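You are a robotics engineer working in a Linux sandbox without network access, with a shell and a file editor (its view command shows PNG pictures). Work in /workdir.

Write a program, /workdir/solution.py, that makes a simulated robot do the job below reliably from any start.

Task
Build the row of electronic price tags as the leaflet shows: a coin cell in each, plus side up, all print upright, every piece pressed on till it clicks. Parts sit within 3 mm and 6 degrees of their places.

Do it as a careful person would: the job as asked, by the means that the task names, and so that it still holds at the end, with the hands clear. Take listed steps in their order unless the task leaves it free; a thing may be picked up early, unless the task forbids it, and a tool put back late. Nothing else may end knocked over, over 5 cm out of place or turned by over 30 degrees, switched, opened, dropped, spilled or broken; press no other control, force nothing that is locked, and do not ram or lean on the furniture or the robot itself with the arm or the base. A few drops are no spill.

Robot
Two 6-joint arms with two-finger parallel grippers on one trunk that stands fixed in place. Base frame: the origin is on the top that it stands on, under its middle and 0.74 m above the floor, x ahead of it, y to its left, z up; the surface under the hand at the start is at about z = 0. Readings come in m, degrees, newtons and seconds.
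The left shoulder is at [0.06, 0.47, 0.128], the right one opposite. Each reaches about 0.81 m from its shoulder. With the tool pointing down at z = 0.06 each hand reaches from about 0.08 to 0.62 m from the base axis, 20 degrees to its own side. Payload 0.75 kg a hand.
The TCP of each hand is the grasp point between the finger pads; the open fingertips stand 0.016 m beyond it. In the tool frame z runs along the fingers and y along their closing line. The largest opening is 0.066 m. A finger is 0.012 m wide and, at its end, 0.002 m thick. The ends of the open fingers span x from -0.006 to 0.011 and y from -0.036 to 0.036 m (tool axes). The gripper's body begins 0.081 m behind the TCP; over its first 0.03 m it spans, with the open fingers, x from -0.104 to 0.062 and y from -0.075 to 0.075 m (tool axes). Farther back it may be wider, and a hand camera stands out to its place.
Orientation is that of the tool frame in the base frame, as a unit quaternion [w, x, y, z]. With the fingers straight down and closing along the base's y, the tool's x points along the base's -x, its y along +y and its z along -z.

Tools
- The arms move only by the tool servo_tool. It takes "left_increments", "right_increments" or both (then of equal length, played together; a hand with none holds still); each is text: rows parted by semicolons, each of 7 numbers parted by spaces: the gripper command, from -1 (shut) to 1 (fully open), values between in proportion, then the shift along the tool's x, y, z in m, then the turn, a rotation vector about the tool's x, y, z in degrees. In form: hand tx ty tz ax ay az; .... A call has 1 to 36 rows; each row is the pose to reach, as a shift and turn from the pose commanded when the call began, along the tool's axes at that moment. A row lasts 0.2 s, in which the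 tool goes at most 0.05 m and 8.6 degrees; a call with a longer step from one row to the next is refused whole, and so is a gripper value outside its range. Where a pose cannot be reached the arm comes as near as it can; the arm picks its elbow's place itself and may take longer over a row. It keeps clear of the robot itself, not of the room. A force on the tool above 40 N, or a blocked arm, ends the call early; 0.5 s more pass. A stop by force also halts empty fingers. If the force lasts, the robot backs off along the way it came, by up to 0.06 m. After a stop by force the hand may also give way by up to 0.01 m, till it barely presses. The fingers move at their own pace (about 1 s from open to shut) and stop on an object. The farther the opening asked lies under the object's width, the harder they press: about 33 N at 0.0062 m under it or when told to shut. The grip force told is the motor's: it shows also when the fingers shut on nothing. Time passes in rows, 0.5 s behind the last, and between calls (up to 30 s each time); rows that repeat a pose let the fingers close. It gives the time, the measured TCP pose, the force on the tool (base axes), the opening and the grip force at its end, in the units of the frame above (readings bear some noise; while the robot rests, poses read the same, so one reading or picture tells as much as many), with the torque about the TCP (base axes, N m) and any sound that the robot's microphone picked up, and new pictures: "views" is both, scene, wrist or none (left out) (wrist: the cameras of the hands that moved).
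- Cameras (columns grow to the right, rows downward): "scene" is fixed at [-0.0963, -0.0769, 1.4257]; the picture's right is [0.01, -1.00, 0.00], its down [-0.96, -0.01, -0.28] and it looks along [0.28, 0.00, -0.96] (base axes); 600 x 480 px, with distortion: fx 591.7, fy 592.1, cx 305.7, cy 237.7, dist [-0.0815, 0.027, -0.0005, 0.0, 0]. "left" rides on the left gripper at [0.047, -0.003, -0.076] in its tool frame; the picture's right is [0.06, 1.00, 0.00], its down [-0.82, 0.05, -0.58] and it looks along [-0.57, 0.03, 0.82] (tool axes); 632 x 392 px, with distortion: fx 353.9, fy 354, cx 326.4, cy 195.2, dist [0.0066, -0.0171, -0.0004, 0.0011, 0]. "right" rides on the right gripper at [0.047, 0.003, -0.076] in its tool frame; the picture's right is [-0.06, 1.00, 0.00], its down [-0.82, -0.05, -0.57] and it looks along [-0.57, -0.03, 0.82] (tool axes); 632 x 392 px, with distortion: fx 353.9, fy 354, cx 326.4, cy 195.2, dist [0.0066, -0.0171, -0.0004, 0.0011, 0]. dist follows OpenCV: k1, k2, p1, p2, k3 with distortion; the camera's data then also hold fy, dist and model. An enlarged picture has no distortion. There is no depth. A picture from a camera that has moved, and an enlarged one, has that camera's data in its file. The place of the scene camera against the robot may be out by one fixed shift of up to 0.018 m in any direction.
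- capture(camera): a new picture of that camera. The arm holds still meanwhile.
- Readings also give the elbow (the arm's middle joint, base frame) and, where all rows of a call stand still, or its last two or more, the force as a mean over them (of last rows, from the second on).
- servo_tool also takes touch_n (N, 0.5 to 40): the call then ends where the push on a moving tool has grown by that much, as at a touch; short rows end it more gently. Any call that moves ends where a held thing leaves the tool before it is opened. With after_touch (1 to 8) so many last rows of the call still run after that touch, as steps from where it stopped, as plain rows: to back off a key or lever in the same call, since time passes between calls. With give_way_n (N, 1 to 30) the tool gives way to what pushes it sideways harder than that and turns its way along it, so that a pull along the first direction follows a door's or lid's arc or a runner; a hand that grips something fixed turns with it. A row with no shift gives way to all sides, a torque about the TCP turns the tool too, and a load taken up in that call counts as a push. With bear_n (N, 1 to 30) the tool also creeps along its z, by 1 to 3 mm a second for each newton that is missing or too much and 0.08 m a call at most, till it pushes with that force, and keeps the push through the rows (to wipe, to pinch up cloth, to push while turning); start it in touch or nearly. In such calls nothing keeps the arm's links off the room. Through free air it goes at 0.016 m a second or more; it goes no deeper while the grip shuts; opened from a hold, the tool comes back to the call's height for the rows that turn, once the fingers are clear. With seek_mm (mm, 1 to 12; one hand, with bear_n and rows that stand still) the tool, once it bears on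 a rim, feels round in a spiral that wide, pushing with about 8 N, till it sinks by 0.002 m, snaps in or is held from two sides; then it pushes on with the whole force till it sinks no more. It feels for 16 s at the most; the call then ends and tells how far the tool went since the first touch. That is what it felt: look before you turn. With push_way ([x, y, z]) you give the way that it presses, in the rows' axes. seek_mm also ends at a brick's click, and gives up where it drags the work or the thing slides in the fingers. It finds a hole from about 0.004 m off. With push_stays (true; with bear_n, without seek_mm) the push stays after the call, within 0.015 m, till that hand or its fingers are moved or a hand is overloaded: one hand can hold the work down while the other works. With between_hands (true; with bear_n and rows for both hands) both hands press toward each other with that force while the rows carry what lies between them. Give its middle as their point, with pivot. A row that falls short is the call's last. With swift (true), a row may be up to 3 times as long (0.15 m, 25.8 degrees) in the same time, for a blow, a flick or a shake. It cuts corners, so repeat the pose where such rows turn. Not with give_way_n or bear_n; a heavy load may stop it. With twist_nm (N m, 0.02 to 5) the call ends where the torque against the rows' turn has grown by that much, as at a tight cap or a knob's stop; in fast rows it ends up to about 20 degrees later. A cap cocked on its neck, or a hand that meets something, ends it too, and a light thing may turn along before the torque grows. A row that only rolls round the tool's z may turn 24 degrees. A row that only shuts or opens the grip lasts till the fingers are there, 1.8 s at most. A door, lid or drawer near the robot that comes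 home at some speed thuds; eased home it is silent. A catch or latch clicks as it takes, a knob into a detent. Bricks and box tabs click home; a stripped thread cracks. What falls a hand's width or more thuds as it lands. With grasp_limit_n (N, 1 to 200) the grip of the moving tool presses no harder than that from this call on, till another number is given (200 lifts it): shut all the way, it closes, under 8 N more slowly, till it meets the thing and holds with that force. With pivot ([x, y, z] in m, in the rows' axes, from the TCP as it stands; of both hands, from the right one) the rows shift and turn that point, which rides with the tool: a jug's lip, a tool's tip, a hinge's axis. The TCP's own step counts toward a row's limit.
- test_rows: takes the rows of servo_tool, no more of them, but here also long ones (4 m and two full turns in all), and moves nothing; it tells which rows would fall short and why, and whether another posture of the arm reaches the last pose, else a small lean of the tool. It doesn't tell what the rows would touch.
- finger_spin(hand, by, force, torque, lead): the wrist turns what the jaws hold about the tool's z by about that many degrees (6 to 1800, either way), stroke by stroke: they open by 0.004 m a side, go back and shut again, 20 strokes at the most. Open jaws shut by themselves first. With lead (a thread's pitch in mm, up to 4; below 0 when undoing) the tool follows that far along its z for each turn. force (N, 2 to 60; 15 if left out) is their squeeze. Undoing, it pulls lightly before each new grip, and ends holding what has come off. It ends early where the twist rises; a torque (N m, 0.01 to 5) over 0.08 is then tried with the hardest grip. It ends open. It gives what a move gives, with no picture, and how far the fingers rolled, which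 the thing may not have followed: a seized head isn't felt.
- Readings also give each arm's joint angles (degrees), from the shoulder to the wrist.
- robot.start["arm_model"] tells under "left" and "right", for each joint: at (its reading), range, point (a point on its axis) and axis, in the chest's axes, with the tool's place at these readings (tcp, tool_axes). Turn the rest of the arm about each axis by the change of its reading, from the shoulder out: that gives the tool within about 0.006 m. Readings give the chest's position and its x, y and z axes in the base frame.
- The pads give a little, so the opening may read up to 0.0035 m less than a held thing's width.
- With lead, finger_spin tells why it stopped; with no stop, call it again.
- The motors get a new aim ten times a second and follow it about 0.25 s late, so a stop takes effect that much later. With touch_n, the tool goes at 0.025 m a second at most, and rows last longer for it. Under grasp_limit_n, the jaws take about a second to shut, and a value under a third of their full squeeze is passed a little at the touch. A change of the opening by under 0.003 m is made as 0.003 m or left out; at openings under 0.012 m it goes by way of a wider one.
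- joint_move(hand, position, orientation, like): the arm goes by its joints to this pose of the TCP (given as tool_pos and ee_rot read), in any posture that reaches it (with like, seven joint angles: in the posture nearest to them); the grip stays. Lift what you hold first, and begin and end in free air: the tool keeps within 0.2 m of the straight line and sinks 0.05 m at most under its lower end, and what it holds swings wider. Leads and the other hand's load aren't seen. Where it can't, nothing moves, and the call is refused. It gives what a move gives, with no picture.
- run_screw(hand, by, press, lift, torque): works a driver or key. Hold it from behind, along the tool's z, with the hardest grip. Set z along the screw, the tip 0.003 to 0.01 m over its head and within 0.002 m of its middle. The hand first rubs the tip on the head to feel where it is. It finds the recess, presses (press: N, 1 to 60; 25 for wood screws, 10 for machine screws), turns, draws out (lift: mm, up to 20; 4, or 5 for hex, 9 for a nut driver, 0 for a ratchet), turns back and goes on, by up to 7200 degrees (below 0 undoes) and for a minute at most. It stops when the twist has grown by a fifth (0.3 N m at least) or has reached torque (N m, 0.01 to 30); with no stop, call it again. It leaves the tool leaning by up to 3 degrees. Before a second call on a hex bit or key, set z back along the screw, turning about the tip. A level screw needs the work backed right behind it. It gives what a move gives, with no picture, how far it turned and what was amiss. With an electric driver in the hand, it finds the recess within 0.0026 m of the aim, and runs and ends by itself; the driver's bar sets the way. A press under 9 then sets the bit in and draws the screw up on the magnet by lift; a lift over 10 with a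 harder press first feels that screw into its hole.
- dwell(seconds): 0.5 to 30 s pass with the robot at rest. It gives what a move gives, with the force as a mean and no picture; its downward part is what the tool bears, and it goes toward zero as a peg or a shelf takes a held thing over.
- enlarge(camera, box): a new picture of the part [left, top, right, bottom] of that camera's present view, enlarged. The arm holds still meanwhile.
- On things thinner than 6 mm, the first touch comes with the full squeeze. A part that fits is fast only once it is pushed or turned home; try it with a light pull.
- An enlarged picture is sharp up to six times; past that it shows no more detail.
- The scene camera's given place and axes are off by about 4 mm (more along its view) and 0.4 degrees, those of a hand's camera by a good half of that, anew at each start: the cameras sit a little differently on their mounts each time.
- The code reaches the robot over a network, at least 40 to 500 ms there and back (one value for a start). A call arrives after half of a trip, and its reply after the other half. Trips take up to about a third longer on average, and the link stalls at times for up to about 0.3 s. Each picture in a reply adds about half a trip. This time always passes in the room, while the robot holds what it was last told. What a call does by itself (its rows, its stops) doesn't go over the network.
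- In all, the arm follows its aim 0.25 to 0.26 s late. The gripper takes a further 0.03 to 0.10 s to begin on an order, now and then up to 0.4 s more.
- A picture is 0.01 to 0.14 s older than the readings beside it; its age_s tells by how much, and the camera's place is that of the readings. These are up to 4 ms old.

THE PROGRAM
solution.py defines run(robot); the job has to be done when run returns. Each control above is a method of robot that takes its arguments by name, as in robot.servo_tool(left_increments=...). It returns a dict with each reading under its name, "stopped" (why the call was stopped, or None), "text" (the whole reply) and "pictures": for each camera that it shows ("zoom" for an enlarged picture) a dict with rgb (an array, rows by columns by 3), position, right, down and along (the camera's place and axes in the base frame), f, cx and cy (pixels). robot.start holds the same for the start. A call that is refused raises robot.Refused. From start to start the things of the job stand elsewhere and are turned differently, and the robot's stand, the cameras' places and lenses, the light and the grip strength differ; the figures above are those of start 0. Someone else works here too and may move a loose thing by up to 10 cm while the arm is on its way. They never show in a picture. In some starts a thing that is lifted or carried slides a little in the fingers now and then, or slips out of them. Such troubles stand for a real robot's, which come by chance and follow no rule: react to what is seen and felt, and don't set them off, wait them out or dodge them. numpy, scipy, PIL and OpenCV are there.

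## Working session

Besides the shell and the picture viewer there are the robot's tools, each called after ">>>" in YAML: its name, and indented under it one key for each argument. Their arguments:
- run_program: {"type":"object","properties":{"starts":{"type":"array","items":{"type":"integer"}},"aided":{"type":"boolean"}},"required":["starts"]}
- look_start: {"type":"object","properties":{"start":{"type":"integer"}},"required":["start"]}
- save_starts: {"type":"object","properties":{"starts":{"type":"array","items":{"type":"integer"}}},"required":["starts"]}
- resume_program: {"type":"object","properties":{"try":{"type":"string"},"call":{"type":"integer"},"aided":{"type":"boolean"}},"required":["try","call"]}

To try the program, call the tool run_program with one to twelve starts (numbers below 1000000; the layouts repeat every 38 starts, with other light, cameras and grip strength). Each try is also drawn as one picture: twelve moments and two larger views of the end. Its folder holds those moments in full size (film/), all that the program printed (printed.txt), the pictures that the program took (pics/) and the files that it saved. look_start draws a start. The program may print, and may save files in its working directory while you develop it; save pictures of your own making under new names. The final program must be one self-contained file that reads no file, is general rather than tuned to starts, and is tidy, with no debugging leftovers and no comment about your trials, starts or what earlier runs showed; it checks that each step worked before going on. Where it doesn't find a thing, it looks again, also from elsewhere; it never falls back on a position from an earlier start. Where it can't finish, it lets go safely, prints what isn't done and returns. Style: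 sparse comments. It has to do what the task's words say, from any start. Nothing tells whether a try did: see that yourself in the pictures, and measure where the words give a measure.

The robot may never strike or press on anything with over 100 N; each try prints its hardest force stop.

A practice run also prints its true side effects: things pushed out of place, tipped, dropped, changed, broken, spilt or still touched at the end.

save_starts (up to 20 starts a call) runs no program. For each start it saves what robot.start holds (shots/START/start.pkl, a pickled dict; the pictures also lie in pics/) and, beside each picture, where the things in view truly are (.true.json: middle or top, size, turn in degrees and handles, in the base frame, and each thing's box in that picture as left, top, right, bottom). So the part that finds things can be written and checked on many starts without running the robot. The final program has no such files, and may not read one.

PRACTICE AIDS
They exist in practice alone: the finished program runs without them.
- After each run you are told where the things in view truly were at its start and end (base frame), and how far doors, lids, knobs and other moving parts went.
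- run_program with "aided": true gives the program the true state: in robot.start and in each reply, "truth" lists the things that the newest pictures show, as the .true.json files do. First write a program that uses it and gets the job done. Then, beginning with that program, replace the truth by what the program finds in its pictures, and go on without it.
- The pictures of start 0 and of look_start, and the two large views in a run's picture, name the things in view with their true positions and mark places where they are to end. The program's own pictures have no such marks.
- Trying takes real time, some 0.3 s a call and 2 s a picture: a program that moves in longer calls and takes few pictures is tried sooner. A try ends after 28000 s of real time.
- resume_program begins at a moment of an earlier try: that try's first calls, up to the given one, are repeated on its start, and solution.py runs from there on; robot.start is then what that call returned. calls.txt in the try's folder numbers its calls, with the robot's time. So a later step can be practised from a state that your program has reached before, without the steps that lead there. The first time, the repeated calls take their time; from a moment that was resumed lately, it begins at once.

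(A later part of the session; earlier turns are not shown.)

```bash
cd /workdir; cat src/e_arm.py src/f_room.py src/g_find.py
```

```text
# ---------------------------------------------------------------- the arms

class Mishap(Exception):
    """A step went wrong, and the job may go on once the arm is free."""


class Linkage:
    LOW = np.array([-170, -100, 16, -170, -100, -172]) * DEG
    HIGH = np.array([170, 68, 175, 170, 123, 172]) * DEG

    def __init__(self, start, hand):
        model = start["arm_model"][hand]
        points = np.array(model["point"] + [model["tcp"]])[[1, 3, 5, 7]]
        links = np.diff(points, axis=0)
        self.shoulder = points[0] + start["chest position"]
        self.upper, self.fore, self.hand = norm(links, axis=1)
        self.crank = np.arctan2(np.cross(EZ, links[0]) @ model["axis"][1], links[0, 2]) - model["at"][1] * DEG

    def chain(self, q):
        """Tool pose, and a point and the direction of each joint's axis."""
        waist = rz(q[0])
        forearm = waist @ ry(q[1] + q[2])
        rolled = forearm @ rz(q[3])
        R = rolled @ ry(q[4]) @ rz(q[5])
        elbow = self.shoulder + waist @ ry(q[1] + self.crank)[:, 2] * self.upper
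        wrist = elbow + forearm[:, 2] * self.fore
        return (pose(wrist + R[:, 2] * self.hand, R), np.array([self.shoulder] * 2 + [elbow] + [wrist] * 3),
                np.array([EZ, waist[:, 1], waist[:, 1], forearm[:, 2], rolled[:, 1], R[:, 2]]))

    def forward(self, q):
        return self.chain(q)[0]

    def jacobian(self, q):
        """Motion of the tool in its own axes for each joint."""
        T, points, axes = self.chain(q)
        return np.c_[np.cross(axes, T[:3, 3] - points) @ T[:3, :3], axes @ T[:3, :3]].T

    def inverse(self, T):
        w = T[:3, 3] - T[:3, 2] * self.hand - self.shoulder
        d, a, b = norm(w), self.upper, self.fore
        bend = np.arccos(np.clip((d * d - a * a - b * b) / (2 * a * b), -1, 1))
        lift = np.arctan2(np.hypot(w[0], w[1]), w[2]) - np.arctan2(b * np.sin(bend), a + b * np.cos(bend))
        waist = np.arctan2(w[1], w[0])
        W = (rz(waist) @ ry(lift + bend)).T @ T[:3, :3]
        return np.array([waist, lift - self.crank, bend + self.crank, np.arctan2(W[1, 2], W[0, 2]),
                         np.arccos(np.clip(W[2, 2], -1, 1)), np.arctan2(W[2, 1], -W[2, 0])])

    def sweep(self, q0, q1):
        """Joint rows between two postures, with the TCP on an arc round the shoulder."""
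        ends = [self.forward(q)[:3, 3] - self.shoulder for q in (q0, q1)]
        a, b = (np.array([np.arctan2(p[1], p[0]), np.hypot(p[0], p[1]), p[2]]) for p in ends)
        turn = norm(self.jacobian((q0 + q1) / 2)[3:] @ (q1 - q0))
        count = int(max(norm((b - a) * (max(a[1], b[1]), 1, 1)) / 0.036, turn / (7 * DEG))) + 1
        rows = []
        for t in np.linspace(0, 1, count + 1)[1:]:
            T, (turn, reach, height) = self.forward(q0 + (q1 - q0) * t), a + (b - a) * t
            T[:3, 3] = self.shoulder + rz(turn) @ (reach, 0, height)
            rows.append(self.inverse(T))
        return rows


class Arm:
    """Its errors are fixed joint offsets, play that changes as it moves, and the camera's seat."""
    OFFSET = np.array([1.0, 0.8, 0.8, 2.0, 1.5, 3.0]) * DEG
    PLAY = np.array([0.2, 0.2, 0.25, 0.3, 0.3, 0.3]) * DEG
    FRICTION = np.array([0.27, 0.7, 0.35, 0.12, 0.15, 0.22]) * DEG
    STIFFNESS = np.array([43, 265, 227, 14, 37, 10.0])

    def __init__(self, robot, hand, belief):
        self.robot, self.hand, self.belief = robot, hand, belief
        self.side = 1 if hand == "left" else -1
        self.link = Linkage(robot.start, hand)
        self.offsets, self.play, self.q = np.zeros(6), np.zeros(6), None
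        self.held, self.held_width, self.touching, self.astray, self.clicks = None, 0.0, False, True, 0
        picture = robot.start["pictures"][hand]
        axes = Rotation.from_matrix(np.c_[picture["right"], picture["down"], picture["along"]]).as_matrix()
        self.mount = inv(self.read_pose(robot.start)) @ pose(picture["position"], axes)
        seat = adjoint(self.mount) @ spread(1.5, 1.5, 0.2, 0.2) @ adjoint(self.mount).T
        belief.add(self, linalg.block_diag(np.diag(self.OFFSET ** 2), np.diag(self.PLAY ** 2), seat))
        self.note(robot.start)
        self.aim, self.grip = self.q, 1.0
        self.lag = np.array([self.FRICTION, -self.FRICTION]) + np.array([0, 0.2, 0.55, 0, -0.1, 0]) * DEG

    def correct(self, step):
        self.offsets, self.play = self.offsets + step[:6], self.play + step[6:12]
        self.mount = twist(step[12:]) @ self.mount

    @property
    def error(self):
        return self.offsets + self.play

    @property
    def pose(self):
        return self.link.forward(self.q + self.error)

    def slopes(self):
        J = self.link.jacobian(self.q + self.error)
        return self.belief.rows((self.index[:6], J), (self.index[6:12], J))

    def read_pose(self, reply):
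        turn = Rotation.from_quat(np.roll(reply[self.hand + "_ee_rot"], -1))
        return pose(reply[self.hand + "_tool_pos"], turn.as_matrix())

    def note(self, reply):
        q = self.link.inverse(self.read_pose(reply))
        if self.q is not None:
            moved = np.abs(q - self.q)
            keep = np.exp(-(moved + 0.05 * moved.sum()) / (12 * DEG))
            self.play = self.play * keep
            index = self.index[6:12]
            self.belief.assign(index, self.belief.rows((index, np.diag(keep))), np.diag(self.PLAY ** 2 * (1 - keep ** 2)))
        self.q, self.reply, self.gap = q, reply, reply[self.hand + "_finger_gap"]
        heard = " ".join(line for line in reply["text"].splitlines() if line.startswith("heard"))
        self.clicks += ("snap" in heard or "click" in heard) - ("pop" in heard)

    @property
    def slipped(self):
        return self.held is not None and self.gap < self.held_width * 0.7

    def sync(self, lift):
        """Rises a little by a move after which the commanded pose is known."""
        T = raised(self.link.forward(self.q), lift)
        turn = np.roll(Rotation.from_matrix(T[:3, :3]).as_quat(), 1)
        self.note(self.robot.joint_move(hand=self.hand, position=T[:3, 3].tolist(), orientation=turn.tolist(),
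                                        like=list(self.reply[self.hand + "_joint angles"])))
        self.aim, self.astray, self.touching = self.link.inverse(T), False, False

    def rows_for(self, aims):
        start = self.link.forward(self.aim)
        rows = [np.r_[self.grip, offset(start, self.link.forward(q)) / np.repeat([1, DEG], 3)] for q in aims]
        return {self.hand + "_increments": ";".join(" ".join(f"{v:.6f}" for v in row) for row in rows)}

    def servo(self, aims, grip=None, **options):
        """Plays rows of commanded joint angles; False if it was stopped."""
        self.grip = self.grip if grip is None else grip
        for first in range(0, len(aims), 36):
            chunk = aims[first:first + 36]
            self.note(self.robot.servo_tool(**self.rows_for(chunk), **options))
            self.aim = self.q if self.reply["stopped"] else chunk[-1]
            if self.slipped or "out of reach" in self.reply["text"] or self.reply["stopped"] and not self.touching:
                self.astray = True
                raise Mishap("the part slipped" if self.slipped else "the arm was held up")
            if self.reply["stopped"]:
                return False
        return True

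    def aim_for(self, q, way=0):
        """The command that brings the joints to q against weight and friction, moving that way."""
        reach = norm((self.link.chain(q)[1][3] - self.link.shoulder)[:2])
        return q - self.lag.mean(0) + way * (self.lag[0] - self.lag[1]) / 2 - np.eye(6)[1] * 1.9 * DEG * reach

    def follow(self, path, grip=None):
        """Moves along rows of joint readings."""
        aims, slack, way, before = [], self.q, np.zeros(6), self.q
        for q in path:
            slack = np.clip(slack, q - 0.1 * DEG, q + 0.1 * DEG)
            way = (q - slack) / (0.1 * DEG)
            aims.append(self.aim_for(q, way))
        if not self.servo(self.subdivided(aims + [aims[-1], self.aim_for(path[-1])]), grip):
            return False
        miss = np.clip(self.q - path[-1], -0.7 * DEG, 0.7 * DEG)
        if not self.touching:
            self.lag += 0.3 * miss * np.array([way < -0.9, way > 0.9]) * (np.abs(self.q - before) > 0.05 * DEG)
        return True

    def push(self, q, force):
        """Leans on what lies under the tool with about this force (base axes), from the posture q."""
        torque = self.link.jacobian(q)[:3].T @ (self.link.forward(q)[:3, :3].T @ force)
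        aim = self.aim_for(q, np.clip(torque, -1, 1)) + torque / self.STIFFNESS
        return self.servo(self.subdivided(list(np.linspace(self.aim, aim, 6)[1:]) + [aim] * 3))

    def set_gap(self, gap):
        return self.servo([self.aim], grip=float(np.clip(gap / 0.033 - 1, -1, 1)))

    def subdivided(self, aims):
        rows, last = [], self.aim
        for q in aims:
            step = offset(self.link.forward(last), self.link.forward(q))
            count = int(max(norm(step[:3]) / 0.045, norm(step[3:]) / (8 * DEG))) + 1
            rows += list(np.linspace(last, q, count + 1)[1:])
            last = q
        return rows

    def joints_for(self, T):
        return self.link.inverse(T) - self.error

    def straight(self, T, step=0.02, **options):
        start = self.pose
        change = offset(start, T)
        count = int(max(norm(change[:3]) / step, norm(change[3:]) / (5 * DEG))) + 1
        return self.follow([self.joints_for(start @ twist(change * t)) for t in np.linspace(0, 1, count + 1)[1:]], **options)

    def view(self):
        reply = self.robot.capture(camera=self.hand)
        return View(reply["pictures"][self.hand], self.mount, self.gap)


# ---------------------------------------------------------------- keeping clear of the room

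MAP_STEP = 0.003
MAP_X, MAP_Y = np.arange(-0.15, 0.72, MAP_STEP), np.arange(-0.75, 0.75, MAP_STEP)
BOARD_TOP, BOARD_SLOPE = 0.265, np.tan(18 * DEG)
# Balls round the gripper: centre in the tool frame, and radius.
GRIPPER = np.array([(x, y, z, r) for z in (-0.09, -0.12) for x, y, r in (
    (-0.094, 0.02, 0.01), (-0.094, -0.02, 0.01), (-0.06, 0, 0.025), (0.052, 0.02, 0.012), (0.052, -0.02, 0.012),
    (0, 0.06, 0.02), (0, -0.06, 0.02))] + [(0.005, y, -0.02, 0.01) for y in (-0.045, 0.045)] + [(0, 0, -0.16, 0.045)])
# The same for the robot's own guard, which keeps the gripper off the arm's base.
HULL = np.array([(x, side * y, z, r) for side in (1, -1) for x, y, z, r in (
    (1, 36, -30, 10), (17, 54, -70, 0), (-81, 31, -115, 1), (-95, 30, -154, 2), (45, 3, -83, 4), (44, 33, -118, 3),
    (-4, 46, -87, 18), (-12, 0, -151, 30))]) * MM


def cells_of(P):
    index = np.rint((P[..., :2] - (MAP_X[0], MAP_Y[0])) / MAP_STEP).astype(int)
    return np.clip(index[..., 0], 0, len(MAP_X) - 1), np.clip(index[..., 1], 0, len(MAP_Y) - 1)


def paint(mask, thing, value):
    cv2.fillConvexPoly(mask.view(np.uint8), np.int32(cells_of(apply(thing.pose, thing.shape.corners)))[::-1].T.copy(), value)


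class Room:
    """Boards that lean back behind the work, side walls, the mast and the arms' bases."""

    def __init__(self, shoulders):
        self.shoulders = shoulders
        self.front = np.full(len(MAP_Y), 0.36)
        self.sides = [shoulders[1][1] - 0.15, shoulders[0][1] + 0.15]
        self.bare = np.zeros((len(MAP_X), len(MAP_Y)), bool)

    def learn(self, wood, things):
        """The room reaches as far as the table's top and the things on it were seen."""
        labels = ndimage.label(ndimage.binary_opening(wood, iterations=2))[0]
        self.bare = labels == np.bincount(labels.ravel(), minlength=2)[1:].argmax() + 1
        table = self.bare.copy()
        for thing in things:
            paint(table, thing, 1)
        far = ndimage.maximum_filter1d((table * MAP_X[:, None]).max(0), 7)
        self.front = np.maximum(ndimage.minimum_filter1d(far, 21), 0.36)
        wide = MAP_Y[table.sum(0) > 20]
        self.sides = [np.min(wide - 0.01, initial=-0.6), np.max(wide + 0.01, initial=0.6)]

    def clearance(self, arm, q):
        T, points, _ = arm.link.chain(q)
        shoulder, elbow, wrist = points[[0, 2, 3]]
        corner = shoulder + rz(q[0]) @ ry(q[1])[:, 2] * arm.link.upper * np.cos(arm.link.crank)
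        x, y, z = np.vstack([apply(T, GRIPPER[:, :3]), wrist, (2 * wrist + elbow) / 3, corner]).T
        radius = np.r_[GRIPPER[:, 3], 0.045, 0.04, 0.04]
        board = np.maximum((np.interp(y, MAP_Y, self.front) + z * BOARD_SLOPE - x) * 0.95, z - BOARD_TOP)
        room = np.min([board, y - self.sides[0], self.sides[1] - y, np.hypot(x, y) - 0.025], axis=0) - radius
        hull = apply(T, HULL[:, :3])
        out = norm(hull[:, :2] - shoulder[:2], axis=1)
        base = (np.minimum(np.maximum(out - 0.127, hull[:, 2] - 0.086), out - 0.06) - HULL[:, 3]).min() - 0.007
        return min(room.min(), 1.5 * base, 4 * base, (z - radius)[:14].min() - 0.015)

    def ease(self, arm, T):
        """How well the tool can work at T: 0 at best, below -3 not at all."""
        q = arm.link.inverse(T)
        margin = np.minimum(q - arm.link.LOW, arm.link.HIGH - q).min()
        if margin < 7 * DEG or abs(q[3]) > 80 * DEG or abs(q[0]) > 120 * DEG:
            return -9.0
        return -max(0, 1 - self.clearance(arm, q) / 0.03) * 2 - max(0, 1 - (q[2] / DEG - 23) / 22)

    def route(self, arm, goal):
        """Joint rows to the goal, by way of points nearer the base where the direct sweep is tight."""
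        link, start, best = arm.link, arm.q + arm.error, None

        def drawn(q, by):
            T = link.forward(q)
            out = (T[:3, 3] - link.shoulder) * (1, 1, 0)
            T[:3, 3] += out * (np.clip(0.31, norm(out) - by, norm(out) + by) / norm(out) - 1)
            return link.inverse(T)

        enough = min(0.025, self.clearance(arm, start) - 0.002, self.clearance(arm, goal) - 0.002)
        for first, last in ((0, 0), (0.05, 0), (0, 0.05), (0.06, 0.06), (0.12, 0.03), (0.03, 0.12), (0.12, 0.12), (0.3, 0.3)):
            vias = [start] + [drawn(q, by) for q, by in ((start, first), (goal, last)) if by] + [goal]
            rows = [q for a, b in zip(vias, vias[1:]) for q in link.sweep(a, b)]
            room = min(self.clearance(arm, q) for q in rows)
            if best is None or room > best[0] + 0.002:
                best = room, rows
            if room > enough:
                break
        return [q - arm.error for q in best[1]]


# ---------------------------------------------------------------- finding things on the table

WOOD_WEIGHT = 280


def plan_view(view, tool, height):
    """The picture laid on the map, and how near (0 to 1) each cell is seen."""
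    fine = [(axis[:, None] + np.array([-0.25, 0.25]) * MAP_STEP).ravel() for axis in (MAP_X, MAP_Y)]
    Q = apply(inv(tool), grid(*fine, height))
    uv, local = view.project(Q), apply(view.to_camera, Q)
    near = np.clip(1 - norm(local, axis=2) / 0.62, 0, 1) * view.sees(uv) * (local[..., 2] > 0.03)
    image = cv2.resize(view.read(view.sharp, uv), (len(MAP_Y), len(MAP_X)), interpolation=cv2.INTER_AREA)
    return image, np.minimum.reduce([near[i::2, j::2] for i in (0, 1) for j in (0, 1)])


def grounds(image, seen):
    """Where the plan view shows wood, and where the mat's dark grey or the rail's blue."""
    logs = np.log(image + 8)
    tint = logs[..., :2] - logs[..., 1:]
    woody = seen & (norm(tint - (0.33, 0.45), axis=2) < 0.24)
    typical = np.median(tint[woody], axis=0) if woody.any() else np.array([0.33, 0.45])
    along, across = tint @ typical / (typical @ typical), tint @ (typical[::-1] * (1, -1)) / norm(typical)
    level = np.median(logs[woody, 0]) if woody.any() else 5.0
    grey = (norm(tint, axis=2) < 0.3) & (logs[..., 0] < level - 0.3)
    return seen & (abs(along - 1) < 0.42) & (abs(across) < 0.08), seen & (grey | (along < -0.1) & (abs(across) < 0.2))


def templates(group):
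    """Top views of a group of (shape, pose) on wood and on the mat."""
    counts = 2 * np.rint(group[0][0].size[:2] / 2 / MAP_STEP + 1.5).astype(int) + 1
    P = grid(*((np.arange(3 * n) - (3 * n - 1) / 2) * MAP_STEP / 3 for n in counts))
    for ground in ("wood", "mat"):
        image = np.tile(np.r_[COLOUR[ground], WOOD_WEIGHT * (ground == "wood")], (P[..., 0].size, 1))
        for shape, T in group:
            height, colour = from_above(shape, apply(inv(T), P.reshape(-1, 3)))
            image[height > -1] = np.pad(colour[height > -1], ((0, 0), (0, 1)))
        yield cv2.GaussianBlur(np.float32(image.reshape(counts[0], 3, counts[1], 3, 4).mean((1, 3))), (0, 0), 1)


def matches(image, wood, seen, groups, yaws, least):
    """(score, name, pose) where a template fits the plan view, the best first."""
    if seen.sum() < 100:
        return []
    cells = np.argwhere(seen)
    patterns = {name: list(templates(group)) for name, group in groups.items()}
    image = np.dstack([image, WOOD_WEIGHT * wood])
    image = cv2.GaussianBlur(np.where(seen[..., None], image, np.median(image[seen], axis=0)), (0, 0), 0.7)
    image = np.dstack([image, seen]).astype(np.float32)
    found = []
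    for yaw in yaws:
        R = rz(yaw)[:2, :2]
        turned = cells @ R
        lo = turned.min(0) - 3
        size = np.int32(turned.max(0) + 4 - lo)
        picture = cv2.warpAffine(image, np.c_[R[::-1, ::-1], (R @ lo)[::-1]], tuple(size[::-1]), flags=cv2.WARP_INVERSE_MAP | 1)
        colours = np.ascontiguousarray(picture[..., :4])
        for name, group in patterns.items():
            h, w = group[0].shape[:2]
            if h > size[0] or w > size[1]:
                continue
            whole = cv2.blur(picture[..., 4], (w, h))[h // 2:size[0] - h // 2, w // 2:size[1] - w // 2] > 0.8
            for flip in (1,) if name in ("stop", "cell", "stand") else (1, -1):
                score = np.max([cv2.matchTemplate(colours, p[::flip, ::flip].copy(), cv2.TM_CCOEFF_NORMED) for p in group], 0) * whole
                for i, j in np.argwhere((score > least) & (score == cv2.dilate(score, np.ones((9, 9))))):
                    x, y = R @ (lo + (i + h // 2, j + w // 2)) * MAP_STEP + (MAP_X[0], MAP_Y[0])
                    found.append((score[i, j], name, flat(x, y, 0, yaw + np.pi * (flip < 0))))
    return sorted(found, key=first, reverse=True)


def outline(shape, margin):
    corners = shape.corners + np.sign(shape.corners) * margin
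    return np.vstack(np.linspace(corners, np.roll(corners, 1, 0), 6, endpoint=False))


def detect(view, tool, kinds, taken):
    """(kind, fit) of loose parts in a view, apart from those at the points taken."""
    image, near = plan_view(view, tool, 0.01)
    seen = near > 0.1
    wood, dark = grounds(image, seen)
    ground = wood | dark | ~seen
    groups = {kind: [(SHAPES[kind], np.eye(4))] for kind in kinds}
    rims = {kind: (outline(SHAPES[kind], -0.3 * SHAPES[kind].size[:2].min()), outline(SHAPES[kind], 0.009)) for kind in kinds}
    found, tried, taken = [], [], list(taken)
    for score, kind, T in matches(image, wood, seen, groups, np.arange(12) * 15 * DEG, 0.55):
        at = T[:2, 3]
        inner, outer = (cells_of(apply(T, rim)) for rim in rims[kind])
        if wood[inner].mean() > 0.35 or ground[inner].mean() > 0.8 or ground[outer].mean() < 0.75:
            continue
        if len(tried) > 30 or any(norm(at - p[:2]) < 0.028 for p in taken):
            continue
        if any(kind in family(other) and norm(at - U[:2, 3]) < 0.018 and abs(T[:, 0] @ U[:, 0]) > 0.9 for other, U in tried):
            continue
        tried.append((kind, T))
        G = inv(tool) @ raised(T, 0.01 - 0.8 * SHAPES[kind].size[2])
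        ray = apply(inv(G), view.mount[:3, 3])
        cov = spread(2, 1, 3, 6 if kind != "cell" else 40)
        cov[:3, :3] += np.outer(ray, ray) * 0.025 ** 2
        fits = [Fit(view, SHAPES[kind], G @ turn, adjoint(turn) @ cov @ adjoint(turn).T)
                for turn in [np.eye(4), HALF_TURN][:1 + (kind != "stop")]]
        alike, kind, fit = max(((likeness(view, k, fit.T), k, fit) for k in family(kind) for fit in fits), key=lambda c: c[0] + c[2].quality)
        if fit.quality > 0.8 and fit.count > 25 and alike > 0.75 or kind == "back" and fit.quality > 0.6:
            fit.merit = alike + fit.quality
            found.append((kind, fit))
            taken.append(apply(tool, fit.T[:3, 3]))
    return found
```

```bash
cd /workdir; cat src/h_eyes.py
```

```text
# ---------------------------------------------------------------- keeping track of the things

TRAVEL, OPEN = 0.05, 0.066
PARTS = {"back": 4, "cell": 4, "flag": 1, "stop": 2, **{colour: 1 for colour in FRONTS}}
# Tool poses that show one arm's side of the table: bearing, reach, height, lean, roll.
SURVEY = np.array([(15, 0.34, 0.36, 30, -150), (45, 0.5, 0.36, 40, -150), (75, 0.42, 0.3, 15, -150), (60, 0.34, 0.3, 15, -150),
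                   (35, 0.36, 0.3, 0, 0), (45, 0.34, 0.3, 15, 150), (15, 0.42, 0.36, 30, 150)])


def trace(*words):
    pass


class Scene:
    """Moves the arms about and looks."""

    def __init__(self, robot):
        self.robot, self.belief = robot, Belief()
        self.arms = [Arm(robot, hand, self.belief) for hand in ("left", "right")]
        self.room = Room([arm.link.shoulder for arm in self.arms])
        self.rail, self.stand = (Thing(self.belief, kind, np.eye(4), spread(1, 1, 1, 1)) for kind in ("rail", "stand"))
        self.things, self.active, self.surveys = [], None, 0

    def loose(self, kinds):
        return [thing for thing in self.things if thing.kind in kinds and thing.carrier is None]

    def travel(self, arm, T):
        low = TRAVEL + 0.02 - arm.pose[2, 3]
        if low > 0.01:
            arm.straight(raised(arm.pose, low))
        arm.follow(self.room.route(arm, arm.link.inverse(raised(T, max(0, TRAVEL + 0.02 - T[2, 3])))))

    def rest(self, arm):
        self.travel(arm, pose(arm.link.shoulder * (1, 1, 0) + (0.22, 0, 0.25), ry(np.pi)))

    def use(self, arm):
        if self.active not in (None, arm):
            self.rest(self.active)
        self.active = arm
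        if arm.astray:
            arm.sync(0.03)

    def expected(self, arm, thing):
        G, H = thing.seen_from(arm)
        return G, H - adjoint(inv(G)) @ self.belief.rows((arm.index[12:], np.eye(6)))

    def news(self, arm, thing, fit):
        """What the fit tells the filter: slopes, residual and noise."""
        G, H = self.expected(arm, thing)
        return H, offset(G, fit.T) + fit.rest, fit.noise

    def measure(self, arm, view, thing):
        """Fits the thing where it is expected and learns from it; None if it isn't seen there."""
        G, H = self.expected(arm, thing)
        view.set_mount(arm.mount)
        to_tool, long = inv(arm.pose), thing in (self.rail, self.stand)
        others = [(other.shape, to_tool @ other.pose) for other in self.things if other is not thing and (
            other is arm.held or other.near(thing.pose[:3, 3], 0.06) or thing.near(other.pose[:3, 3], 0.04))]
        fit = Fit(view, thing.shape, G, 2 * self.belief.spread(H) + spread(0.7, 0.7, 0.7, 0.2 if long else 0.7), others)
        if fit.quality < 0.55 or fit.count < 30:
            trace("   lost", thing.kind, round(fit.quality, 2), fit.count)
            return None
        news = self.news(arm, thing, fit)
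        trace("   see", thing.kind, round(fit.quality, 2), fit.count, news[1], round(self.belief.surprise(*news)))
        if self.belief.surprise(*news) > 25:
            self.belief.loosen(thing.index, 3 * np.diag(news[1] ** 2) + spread(1, 0.5, 0.5, 1))
        self.belief.update(*news)
        if thing.carrier is None and thing.kind in PARTS:
            thing.recognise(view, fit.T)
            thing.settle()
        return fit

    def study(self, arm, view, things, reach):
        """Measures those things that are in view and this near; gives the ones found."""
        eye, found = apply(arm.pose, arm.mount[:3, 3]), []
        for thing in sorted(things, key=lambda t: (t is not arm.held, norm(t.pose[:3, 3] - eye))):
            P = apply(inv(arm.pose) @ thing.pose, thing.shape.points[::7])
            shown = view.sees(view.project(P)) & (norm(P - arm.mount[:3, 3], axis=1) < reach)
            if shown.mean() > (0.1 if thing is self.rail else 0.4) and not thing.covered and self.measure(arm, view, thing):
                found.append(thing)
        return found

    def look(self, arm):
        if arm.held:
            self.belief.loosen(arm.held.index, spread(0.3, 0.3, 0.5, 0.2))
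        return self.study(arm, arm.view(), self.things, 0.25)

    def take_in(self, arm, view, kinds):
        """Notes the loose parts that a view from high up shows."""
        taken = [thing.pose[:3, 3] for thing in self.things if thing.carrier is not None]
        for kind, fit in sorted(detect(view, arm.pose, kinds, taken), key=lambda found: -found[1].merit):
            T = arm.pose @ fit.T
            twins = [thing for thing in self.loose(family(kind)) if thing.near(T[:3, 3], 0.06)]
            for twin in twins:
                if twin.pose[:3, 0] @ T[:3, 0] < 0:
                    twin.turn_round()
            surprise, thing = min(((self.belief.surprise(*self.news(arm, twin, fit)), twin) for twin in twins), key=first, default=(np.inf, None))
            if surprise > 30:
                height = 7 if kind == "cell" else 1
                thing = Thing(self.belief, kind, flat(*T[:2, 3], height * MM, yaw_of(T)), spread(100, height + 1.5, 5, 30))
                if self.belief.surprise(*self.news(arm, thing, fit)) < 30:
                    self.things.append(thing)
            trace("   found", kind, T[:3, 3].round(3), round(fit.merit, 2), round(surprise, 1), thing in self.things)
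            if thing in self.things:
                self.belief.update(*self.news(arm, thing, fit))
                thing.merit += fit.merit - 1
                thing.recognise(view, fit.T)
            for twin in twins + [thing]:
                twin.settle()

    def weed(self):
        """Of loose parts that overlap, keeps the best attested."""
        kept = []
        for thing in sorted(self.loose(PARTS), key=lambda t: -t.merit):
            if any(other.near(thing.pose[:3, 3], 0.008) or thing.near(other.pose[:3, 3], 0.008) for other in kept):
                self.things.remove(thing)
            else:
                kept.append(thing)

    def survey(self, kinds):
        """Looks the whole table over, each time from other places."""
        shots = []
        for arm in self.arms[::-1 if self.active is self.arms[1] else 1]:
            self.use(arm)
            arm.grip = 1.0
            for row in SURVEY:
                bearing, reach, height, lean, roll = row + RNG.uniform(-1, 1, 5) * (10, 0.03, 0, 6, 12) * (self.surveys > 0)
                R = rz(-arm.side * bearing * DEG)
                T = pose(arm.link.shoulder * (1, 1, 0) + R @ (reach, 0, height), R @ ry(np.pi - lean * DEG) @ rz(-arm.side * roll * DEG))
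                if self.surveys == 0 or self.room.ease(arm, T) > -1:
                    self.travel(arm, T)
                    shots.append((arm, arm.reply, arm.view()))
                    self.take_in(arm, shots[-1][2], kinds)
        self.surveys += 1
        self.weed()
        self.map_out(shots)

    def map_out(self, shots):
        """Joins the views to a plan, which shows the rail, the stand and the free room."""
        present = [(arm, arm.reply) for arm in self.arms]
        best = np.zeros((len(MAP_X), len(MAP_Y)))
        image, wood = np.zeros((*best.shape, 3), np.float32), best > 0
        for arm, reply, view in shots:
            arm.note(reply)
            plan, near = plan_view(view, arm.pose, 0.006)
            nearer = near > best
            image[nearer], wood[nearer], best[nearer] = plan[nearer], grounds(plan, near > 0)[0][nearer], near[nearer]
        posts = [flat(x * MM, 0, STAND_TOP * MM) for x in CELL_X]
        riders = [(thing.shape, inv(self.rail.pose) @ thing.pose) for thing in self.things if thing.seat is not None]
        placed = []
        for thing, load in ((self.rail, riders), (self.stand, [(SHAPES["cell"], post) for post in posts])):
            group = {thing.kind: [(thing.shape, np.eye(4))] + load}
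            for score, _, T in [] if thing in self.things else matches(image, wood, best > 0, group, np.arange(0, np.pi, 3 * DEG), 0.4)[:1]:
                trace("   located", thing.kind, T[:3, 3].round(3), round(score, 2))
                thing.reset(raised(T @ HALF_TURN if T[1, 0] > 0 else T, 0.0015), spread(8, 2, 1.5, 2))
                placed.append(thing)
        self.things += placed
        if self.stand in placed:
            cells = [Thing(self.belief, "cell", post, spread(1, 0.3, 1, 4), self.stand) for post in posts]
            self.things += cells
            for cell in cells:
                cell.hand_over(None, 0)
        found = []
        for arm, reply, view in shots:
            arm.note(reply)
            found += self.study(arm, view, placed, 0.55)
        for arm, reply in present:
            arm.note(reply)
        self.room.learn(wood, self.things)

    def lookouts(self, arm, point):
        """Two easy tool poses, well apart in turn, from which the camera is aimed at the point."""
        poses = []
        for yaw in np.arange(12) * 30 * DEG:
            for lean in (0, 15, 30):
                T = pose(R=rz(yaw) @ ry(np.pi + lean * DEG))
                T[:3, 3] = point - apply(T @ arm.mount, EZ * 0.38)
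                poses.append((self.room.ease(arm, T) + 0.1 * RNG.random(), T))
        best = max(poses, key=first)
        other = max((entry for entry in poses if entry[1][:3, 1] @ best[1][:3, 1] < 0.6), key=first)
        return [T for ease, T in (best, other) if ease > -2]

    def lose(self, arm, thing):
        """Forgets a part that isn't where it was thought to be, and looks for it round there."""
        trace("LOSE", thing.kind, thing.pose[:3, 3].round(3))
        self.things.remove(thing)
        kinds, point = family(thing.kind), thing.pose[:3, 3] * (1, 1, 0)
        known = len(self.loose(kinds))
        for T in self.lookouts(arm, point):
            self.travel(arm, T)
            arm.set_gap(OPEN)
            self.take_in(arm, arm.view(), kinds)
            self.weed()
            if len(self.loose(kinds)) > known:
                break
```

```bash
cd /workdir; cat src/i_job.py
```

```text
# ---------------------------------------------------------------- the job

# Per kind: fingertips' height over the part's bottom, height of its seat's rim, and the play in that seat (mm).
HANDLING = {"back": (6, 3, 0.9), "cell": (2.2, 3, 0.75), "flag": (8, 3, 0.9), "stop": (8, 3, 0.9),
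            **{colour: (4.5, 2, 0.9) for colour in FRONTS}}
MAX_SETBACKS, MAX_SURVEYS = 24, 5


class GiveUp(Exception):
    pass


def grasps(kind, rough=False):
    """Tool poses in the part's frame, each with its drawback; rough ones only serve to shift a part."""
    long = SHAPES[kind].size[0] > 0.05
    turns, leans, shifts = (0,), (0, 10, -10, 20, -20), (-6 * long,)
    if kind == "cell":
        turns, leans = (90,), (0,)
    elif rough:
        turns, leans, shifts = ((0, 20, -20, 35, -35), (0, 20, -20, 35, -35), (-6, -22, 22)) if long else ((0, 90), (0, 20, -20, 35, -35), (0,))
    for turn in turns:
        for half in (0, np.pi):
            for lean in leans:
                for shift in shifts:
                    G = flat(0, 0, HANDLING[kind][0] * MM, half) @ flat(shift * MM, 0, 0, turn * DEG) @ pose(R=ry(np.pi + lean * DEG))
                    yield G @ pose(-TIP), abs(lean) / 50 + long * (abs(turn) / 50 + abs(shift + 6) / 100) + 0.1 * (turn == 90)


def widths(thing, G):
    """The least and the greatest width that the part can have between the pads in this grasp."""
    size, (askew, square) = thing.shape.size, np.abs(G[:2, 1])
    return (size[0], size[0]) if square < 0.5 else (size[1], (size[1] + 0.012 * askew) / square)


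class SeatGuess:
    """Where the seat truly lies, counted from where the camera puts it."""

    def __init__(self, kind):
        self.rim, self.play = HANDLING[kind][1] * MM, HANDLING[kind][2] * MM
        self.points = RNG.normal(size=(1500, 3)) * (0.8, 0.5, 0.5) * MM
        self.weights = np.full(len(self.points), 1 / len(self.points))
        self.inside = self.weights

    def fits(self, at, slack):
        return special.expit((self.play - np.abs(at[:2] - self.points[:, :2])) / slack).prod(1)

    def best(self):
        nearby = grid(*[np.linspace(-2.5, 2.5, 21) * MM] * 2).reshape(-1, 3)
        return max(nearby, key=lambda at: self.weights @ self.fits(at, 0.3 * MM))[:2]

    def rests_at(self, at):
        """The chance that a part which has come to rest here is in the seat, not on its rim."""
        sunk, on_rim = (np.exp(-0.5 * ((at[2] - self.points[:, 2] - z) / (0.5 * MM)) ** 2) + 0.02 for z in (MM, self.rim))
        fits = self.fits(at, 0.15 * MM)
        self.inside, outside = self.weights * fits * sunk, self.weights * (1 - fits) * on_rim
        total = self.inside.sum() + outside.sum()
        self.inside, self.weights = self.inside / total, (self.inside + outside) / total
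        return self.inside.sum()

    def refused(self):
        self.weights = self.weights - 0.85 * self.inside
        self.weights /= self.weights.sum()


class Job(Scene):
    def __init__(self, robot):
        super().__init__(robot)
        self.setbacks, self.failed, self.target = 0, [], None

    # ---- planning

    def ease(self, arm, T):
        failures = sum(norm(T[:3, 3] - U[:3, 3]) < 0.015 and np.sum(T[:3, :3] * U[:3, :3]) > 2.9 for U in self.failed)
        return min(self.room.ease(arm, T), self.room.ease(arm, raised(T, TRAVEL))) - 0.7 * failures

    def options(self, kind, poses, rough=False):
        """(score, arm, grasp) for each way to hold the part at each of these poses."""
        return [[(self.ease(arm, T @ G) - cost, arm, G) for arm in self.arms for G, cost in grasps(kind, rough)] for T in poses]

    def direct(self, thing, base, seats):
        """(score, arm, grasp, seat) of the best way to take the part to a seat in one go."""
        picks, *puts = self.options(thing.kind, [thing.pose] + [base.pose @ seat for seat in seats])
        return max(((pick[0] + score, arm, G, seat) for seat, ways in zip(seats, puts) for pick, (score, arm, G) in zip(picks, ways)), key=first)

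    def relay(self, thing, picks, puts):
        """(score, arm, grasp, spot): a bare spot to shift the part to, from which one of puts can take it."""
        picks, puts = (sorted(ways, key=first, reverse=True)[:8] for ways in (picks, puts))
        picks, puts = ([way for way in ways if way[0] > ways[0][0] - 0.7] for ways in (picks, puts))
        bare = self.room.bare.copy()
        for other in self.things:
            if other is not thing:
                paint(bare, other, 0)
        space = ndimage.distance_transform_edt(bare) * MAP_STEP
        reach = thing.shape.size[0] / 2 - 0.008
        ends = np.array([(-reach, 0, 0), (reach, 0, 0), (0, 0.02, 0), (0, -0.02, 0)])
        spots = []
        for x, y, _ in grid(np.arange(0.06, 0.46, 0.02), np.arange(-0.5, 0.5, 0.02)).reshape(-1, 3):
            spans = [min(norm(way[1].link.shoulder[:2] - (x, y)) for way in ways) for ways in (picks, puts)]
            for yaw in np.arange(6) * np.pi / 6 if 0.22 < min(spans) and max(spans) < 0.62 and np.hypot(x, y) > 0.12 else ():
                tight = max(0, 0.04 - space[cells_of(apply(flat(x, y, 0, yaw), ends))].min())
                spots.append((-100 * tight - 8 * max(0, max(spans) - 0.5) - norm(thing.pose[:2, 3] - (x, y)) / 2, x, y, yaw))
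        best = (-np.inf, None, None, None)
        for merit, x, y, yaw in sorted(spots, reverse=True)[:200]:
            if merit + picks[0][0] + puts[0][0] < best[0] + 0.05:
                break
            for spot in flat(x, y, 0, yaw), flat(x, y, 0, yaw + np.pi):
                there, onward = (max(((score + self.ease(arm, spot @ G), arm, G) for score, arm, G in ways), key=first) for ways in (picks, puts))
                best = max(best, (merit + there[0] + onward[0], *there[1:], spot), key=first)
        return best

    # ---- handling

    def pick(self, arm, thing, G):
        least, most = widths(thing, G)
        kind, self.target = thing.kind, thing.pose @ G
        self.use(arm)
        arm.grip = min(most + (0.012 if kind == "cell" else 0.016), OPEN) / 0.033 - 1
        self.travel(arm, raised(thing.pose @ G, TRAVEL))
        for _ in range(8):
            if thing not in self.look(arm):
                self.lose(arm, thing)
                raise Mishap("a part wasn't where it had been seen")
            miss = offset(thing.pose, arm.pose @ inv(G))
            trace("pick miss", thing.kind, miss)
            if thing.kind != kind or abs(miss[5]) > 60 * DEG or self.room.ease(arm, thing.pose @ G) < -5:
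                raise Mishap("a part lies otherwise than it seemed")
            aside = norm(miss[:2])
            if abs(miss[2]) < (0.7 if kind == "cell" else 1.1) * MM and aside < 2.2 * MM:
                break
            height = TRAVEL if aside > 0.035 else 0.02 if miss[2] > 0.03 or aside > 0.005 else 0
            self.target = thing.pose @ G
            arm.straight(raised(self.target, height), step=0.008)
        arm.set_gap(0)
        trace("shut", arm.gap)
        if not least - 4 * MM < arm.gap < most + 2 * MM:
            arm.set_gap(most + 0.014)
            self.belief.loosen(thing.index, spread(4, 1, 2, 8))
            raise Mishap("a grasp missed")
        skew = (most - least) / MM
        thing.hand_over(arm, spread(1.5 + 0.15 * skew, 0.7, 2, 2 + 0.6 * skew))
        arm.held, arm.held_width = thing, least
        arm.straight(raised(arm.pose, 0.035))
        self.look(arm)
        trace("held", offset(inv(G), thing.T))

    def release(self, arm):
        arm.set_gap(arm.gap + (0.006 if arm.held_width < 0.03 else 0.012))
        arm.straight(raised(arm.pose, 0.02), step=0.007)
        arm.touching = False

    def put_down(self, arm, spot):
        thing, self.target = arm.held, spot @ inv(arm.held.T)
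        self.travel(arm, raised(self.target, TRAVEL))
        self.look(arm)
        arm.straight(raised(spot @ inv(thing.T), 0.008), step=0.01)
        arm.touching = True
        arm.straight(raised(spot @ inv(thing.T), -0.0015), step=0.003)
        thing.hand_over(None, spread(0.7, 1, 1.5, 1.5))
        arm.held = None
        self.release(arm)
        self.look(arm)

    def press(self, arm, base, hardest):
        """Pushes ever harder until there is a click."""
        q, clicks = arm.q, arm.clicks
        for force in range(15, hardest + 1, 5):
            steady = arm.push(q, -force * base.pose[:3, 2])
            trace("push", force, arm.reply.get(arm.hand + "_mean force"), arm.clicks - clicks, offset(arm.link.forward(q), arm.link.forward(arm.q)))
            if arm.clicks > clicks or not steady:
                break
        arm.push(q, -2 * EZ)
        self.belief.loosen(self.rail.index, spread(1.0, 0.2, 0.2, 0.3))

    def misfit(self, arm, thing, base, seat):
        """Looks, and tells how the part lies against its seat."""
        found = self.look(arm)
        miss = offset(base.pose @ seat, thing.pose)
        trace("  miss", thing.kind, miss, thing in found, base in found, TRUTH(arm, thing, base, seat))
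        return miss

    def insert(self, arm, base, seat):
        """Sets the held part on its seat, each time where the seat most likely is, until it goes home."""
        thing, clicks, presses, guess = arm.held, arm.clicks, 0, SeatGuess(arm.held.kind)
        drops_in, aim, home = thing.kind == "cell", np.zeros(2), False

        def goal(height):
            return base.pose @ seat @ flat(*aim, height) @ inv(thing.T)

        self.target = goal(0)
        self.travel(arm, goal(0.04))
        if not {base, self.rail} & set(self.look(arm)):
            self.things.remove(self.rail)
            raise Mishap("the rail wasn't where it had been seen")
        arm.straight(goal(guess.rim + 0.010), step=0.01)
        self.look(arm)
        for attempt in range(14):
            arm.straight(goal(guess.rim + 0.0035))
            arm.touching = False
            trace("hover", (aim / MM).round(1))
            miss = self.misfit(arm, thing, base, seat)
            if norm(miss[:2] - aim) + abs(miss[5]) * thing.shape.size[0] / 2 * (not drops_in) > 2 * MM and attempt % 3 < 2:
                continue
            arm.touching = True
            arm.straight(goal(0.0005), step=0.002)
            arm.push(arm.q, -4 * EZ)
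            self.belief.loosen(self.rail.index, spread(0.5, 0.1, 0.1, 0.15))
            chance = guess.rests_at(self.misfit(arm, thing, base, seat))
            trace("down", round(chance, 2))
            if not drops_in and arm.clicks == clicks and chance > 0.3 - 0.02 * attempt:
                presses += 1
                self.press(arm, base, 30 if presses < 3 else 40)
                guess.refused()
            home = chance > 0.8 if drops_in else arm.clicks > clicks
            if home or presses == 5:
                break
            aim = guess.best()
        thing.hand_over(base, spread(0.5, 1, 2, 1.5))
        arm.held = None
        if home:
            thing.seat = seat
        self.release(arm)
        miss = self.misfit(arm, thing, base, seat)
        if drops_in:
            home = norm(miss[:2]) < 1.5 * MM and miss[2] < 1.2 * MM and norm(miss[3:5]) < 5 * DEG
        if not home:
            thing.seat = None
            thing.hand_over(None, spread(0.3, 0.3, 0.3, 0.3))
            raise Mishap(f"a {thing.kind} part didn't go home")
        trace("SEATED", thing.kind, attempt, presses)
        thing.reset(seat, spread(0.3, 0.3, 0.2, 5 if drops_in else 0.3), base)
        if thing.kind in FRONTS:
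            for other in self.things:
                other.covered |= other is base or other.kind == "cell" and other.carrier is base

    def recover(self):
        """Takes the arm off what it met and empties its hand."""
        arm = self.active
        self.use(arm)
        thing = arm.held
        if arm.slipped:
            arm.held = None
            thing.hand_over(None, 0)
            self.lose(arm, thing)
        elif thing:
            holding = [(0, arm, inv(thing.T))]
            spot = self.relay(thing, holding, holding)[3]
            self.put_down(arm, spot)

    # ---- the order of work

    def seated(self, base, seat):
        return next((thing for thing in self.things if thing.carrier is base and thing.seat is not None
                     and norm(thing.seat[:3, 3] - seat[:3, 3]) < MM), None)

    def advance(self, places):
        """Brings the easiest part to its place or nearer to it; looks again if none is known."""
        plans = []
        for kind, base, seat in places:
            seats = [seat, seat @ HALF_TURN] if kind == "stop" else [seat]
            plans += [(*self.direct(thing, base, seats), thing, base, seats) for thing in self.loose([kind])]
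        if not plans or self.rail not in self.things:
            if self.surveys == MAX_SURVEYS:
                raise GiveUp("a part or the rail can't be found")
            if places[0][0] == "cell" and self.stand not in self.things or self.surveys == 0:
                return self.survey([kind for kind in PARTS if kind != "cell"])
            return self.survey(family(places[0][0]))
        score, arm, G, seat, thing, base, seats = max(plans, key=lambda plan: plan[0] + 0.3 * (plan[1] is self.active))
        trace("PLAN", thing.kind, thing.pose[:3, 3].round(3), seat[0, 3], arm.hand, round(score, 2))
        spot = None
        if score < -2:
            puts = sum(self.options(thing.kind, [base.pose @ seat for seat in seats]), [])
            shift = self.relay(thing, self.options(thing.kind, [thing.pose], rough=True)[0], puts)
            trace("RELAY", round(shift[0], 2), shift[1] and shift[1].hand, shift[1] and shift[3][:3, 3])
            if shift[0] > score + 0.5:
                score, arm, G, spot = shift
        if score < -8:
            raise GiveUp(f"a {thing.kind} part is out of reach")
        self.pick(arm, thing, G)
        if spot is None:
            self.insert(arm, base, seat)
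        else:
            self.put_down(arm, spot)

    def fill(self, places):
        """Seats a part at each (kind, base, seat), and gives those parts."""
        for _ in range(4 * len(places) + MAX_SETBACKS):
            todo = [place for place in places if not self.seated(*place[1:])]
            if not todo:
                return [self.seated(*place[1:]) for place in places]
            try:
                self.recover()
                self.advance(todo)
            except (Mishap, self.robot.Refused) as mishap:
                trace("MISHAP", mishap)
                self.setbacks += 1
                self.failed += [] if self.target is None else [self.target]
                if self.setbacks == MAX_SETBACKS:
                    raise GiveUp(f"too many steps failed; the last: {mishap}")
        raise GiveUp("the work doesn't get on")

    def stages(self):
        def slot(x):
            return flat(x * MM, 0, RAIL_FLOOR * MM)

        backs = self.fill([("back", self.rail, slot(x)) for x in TAG_X])
        self.fill([("cell", back, flat(RING_X * MM, 0, CELL_SEAT * MM)) for back in backs])
        self.fill([(kind, back, flat(0, 0, FRONT_SEAT * MM)) for kind, back in zip(FRONTS, backs)])
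        self.fill([("flag", self.rail, slot(0))])
        self.fill([("stop", self.rail, slot(x)) for x in STOP_X])

    def build(self):
        self.use(self.arms[1])
        self.use(self.arms[0])
        self.stages()
        self.rest(self.active)
```

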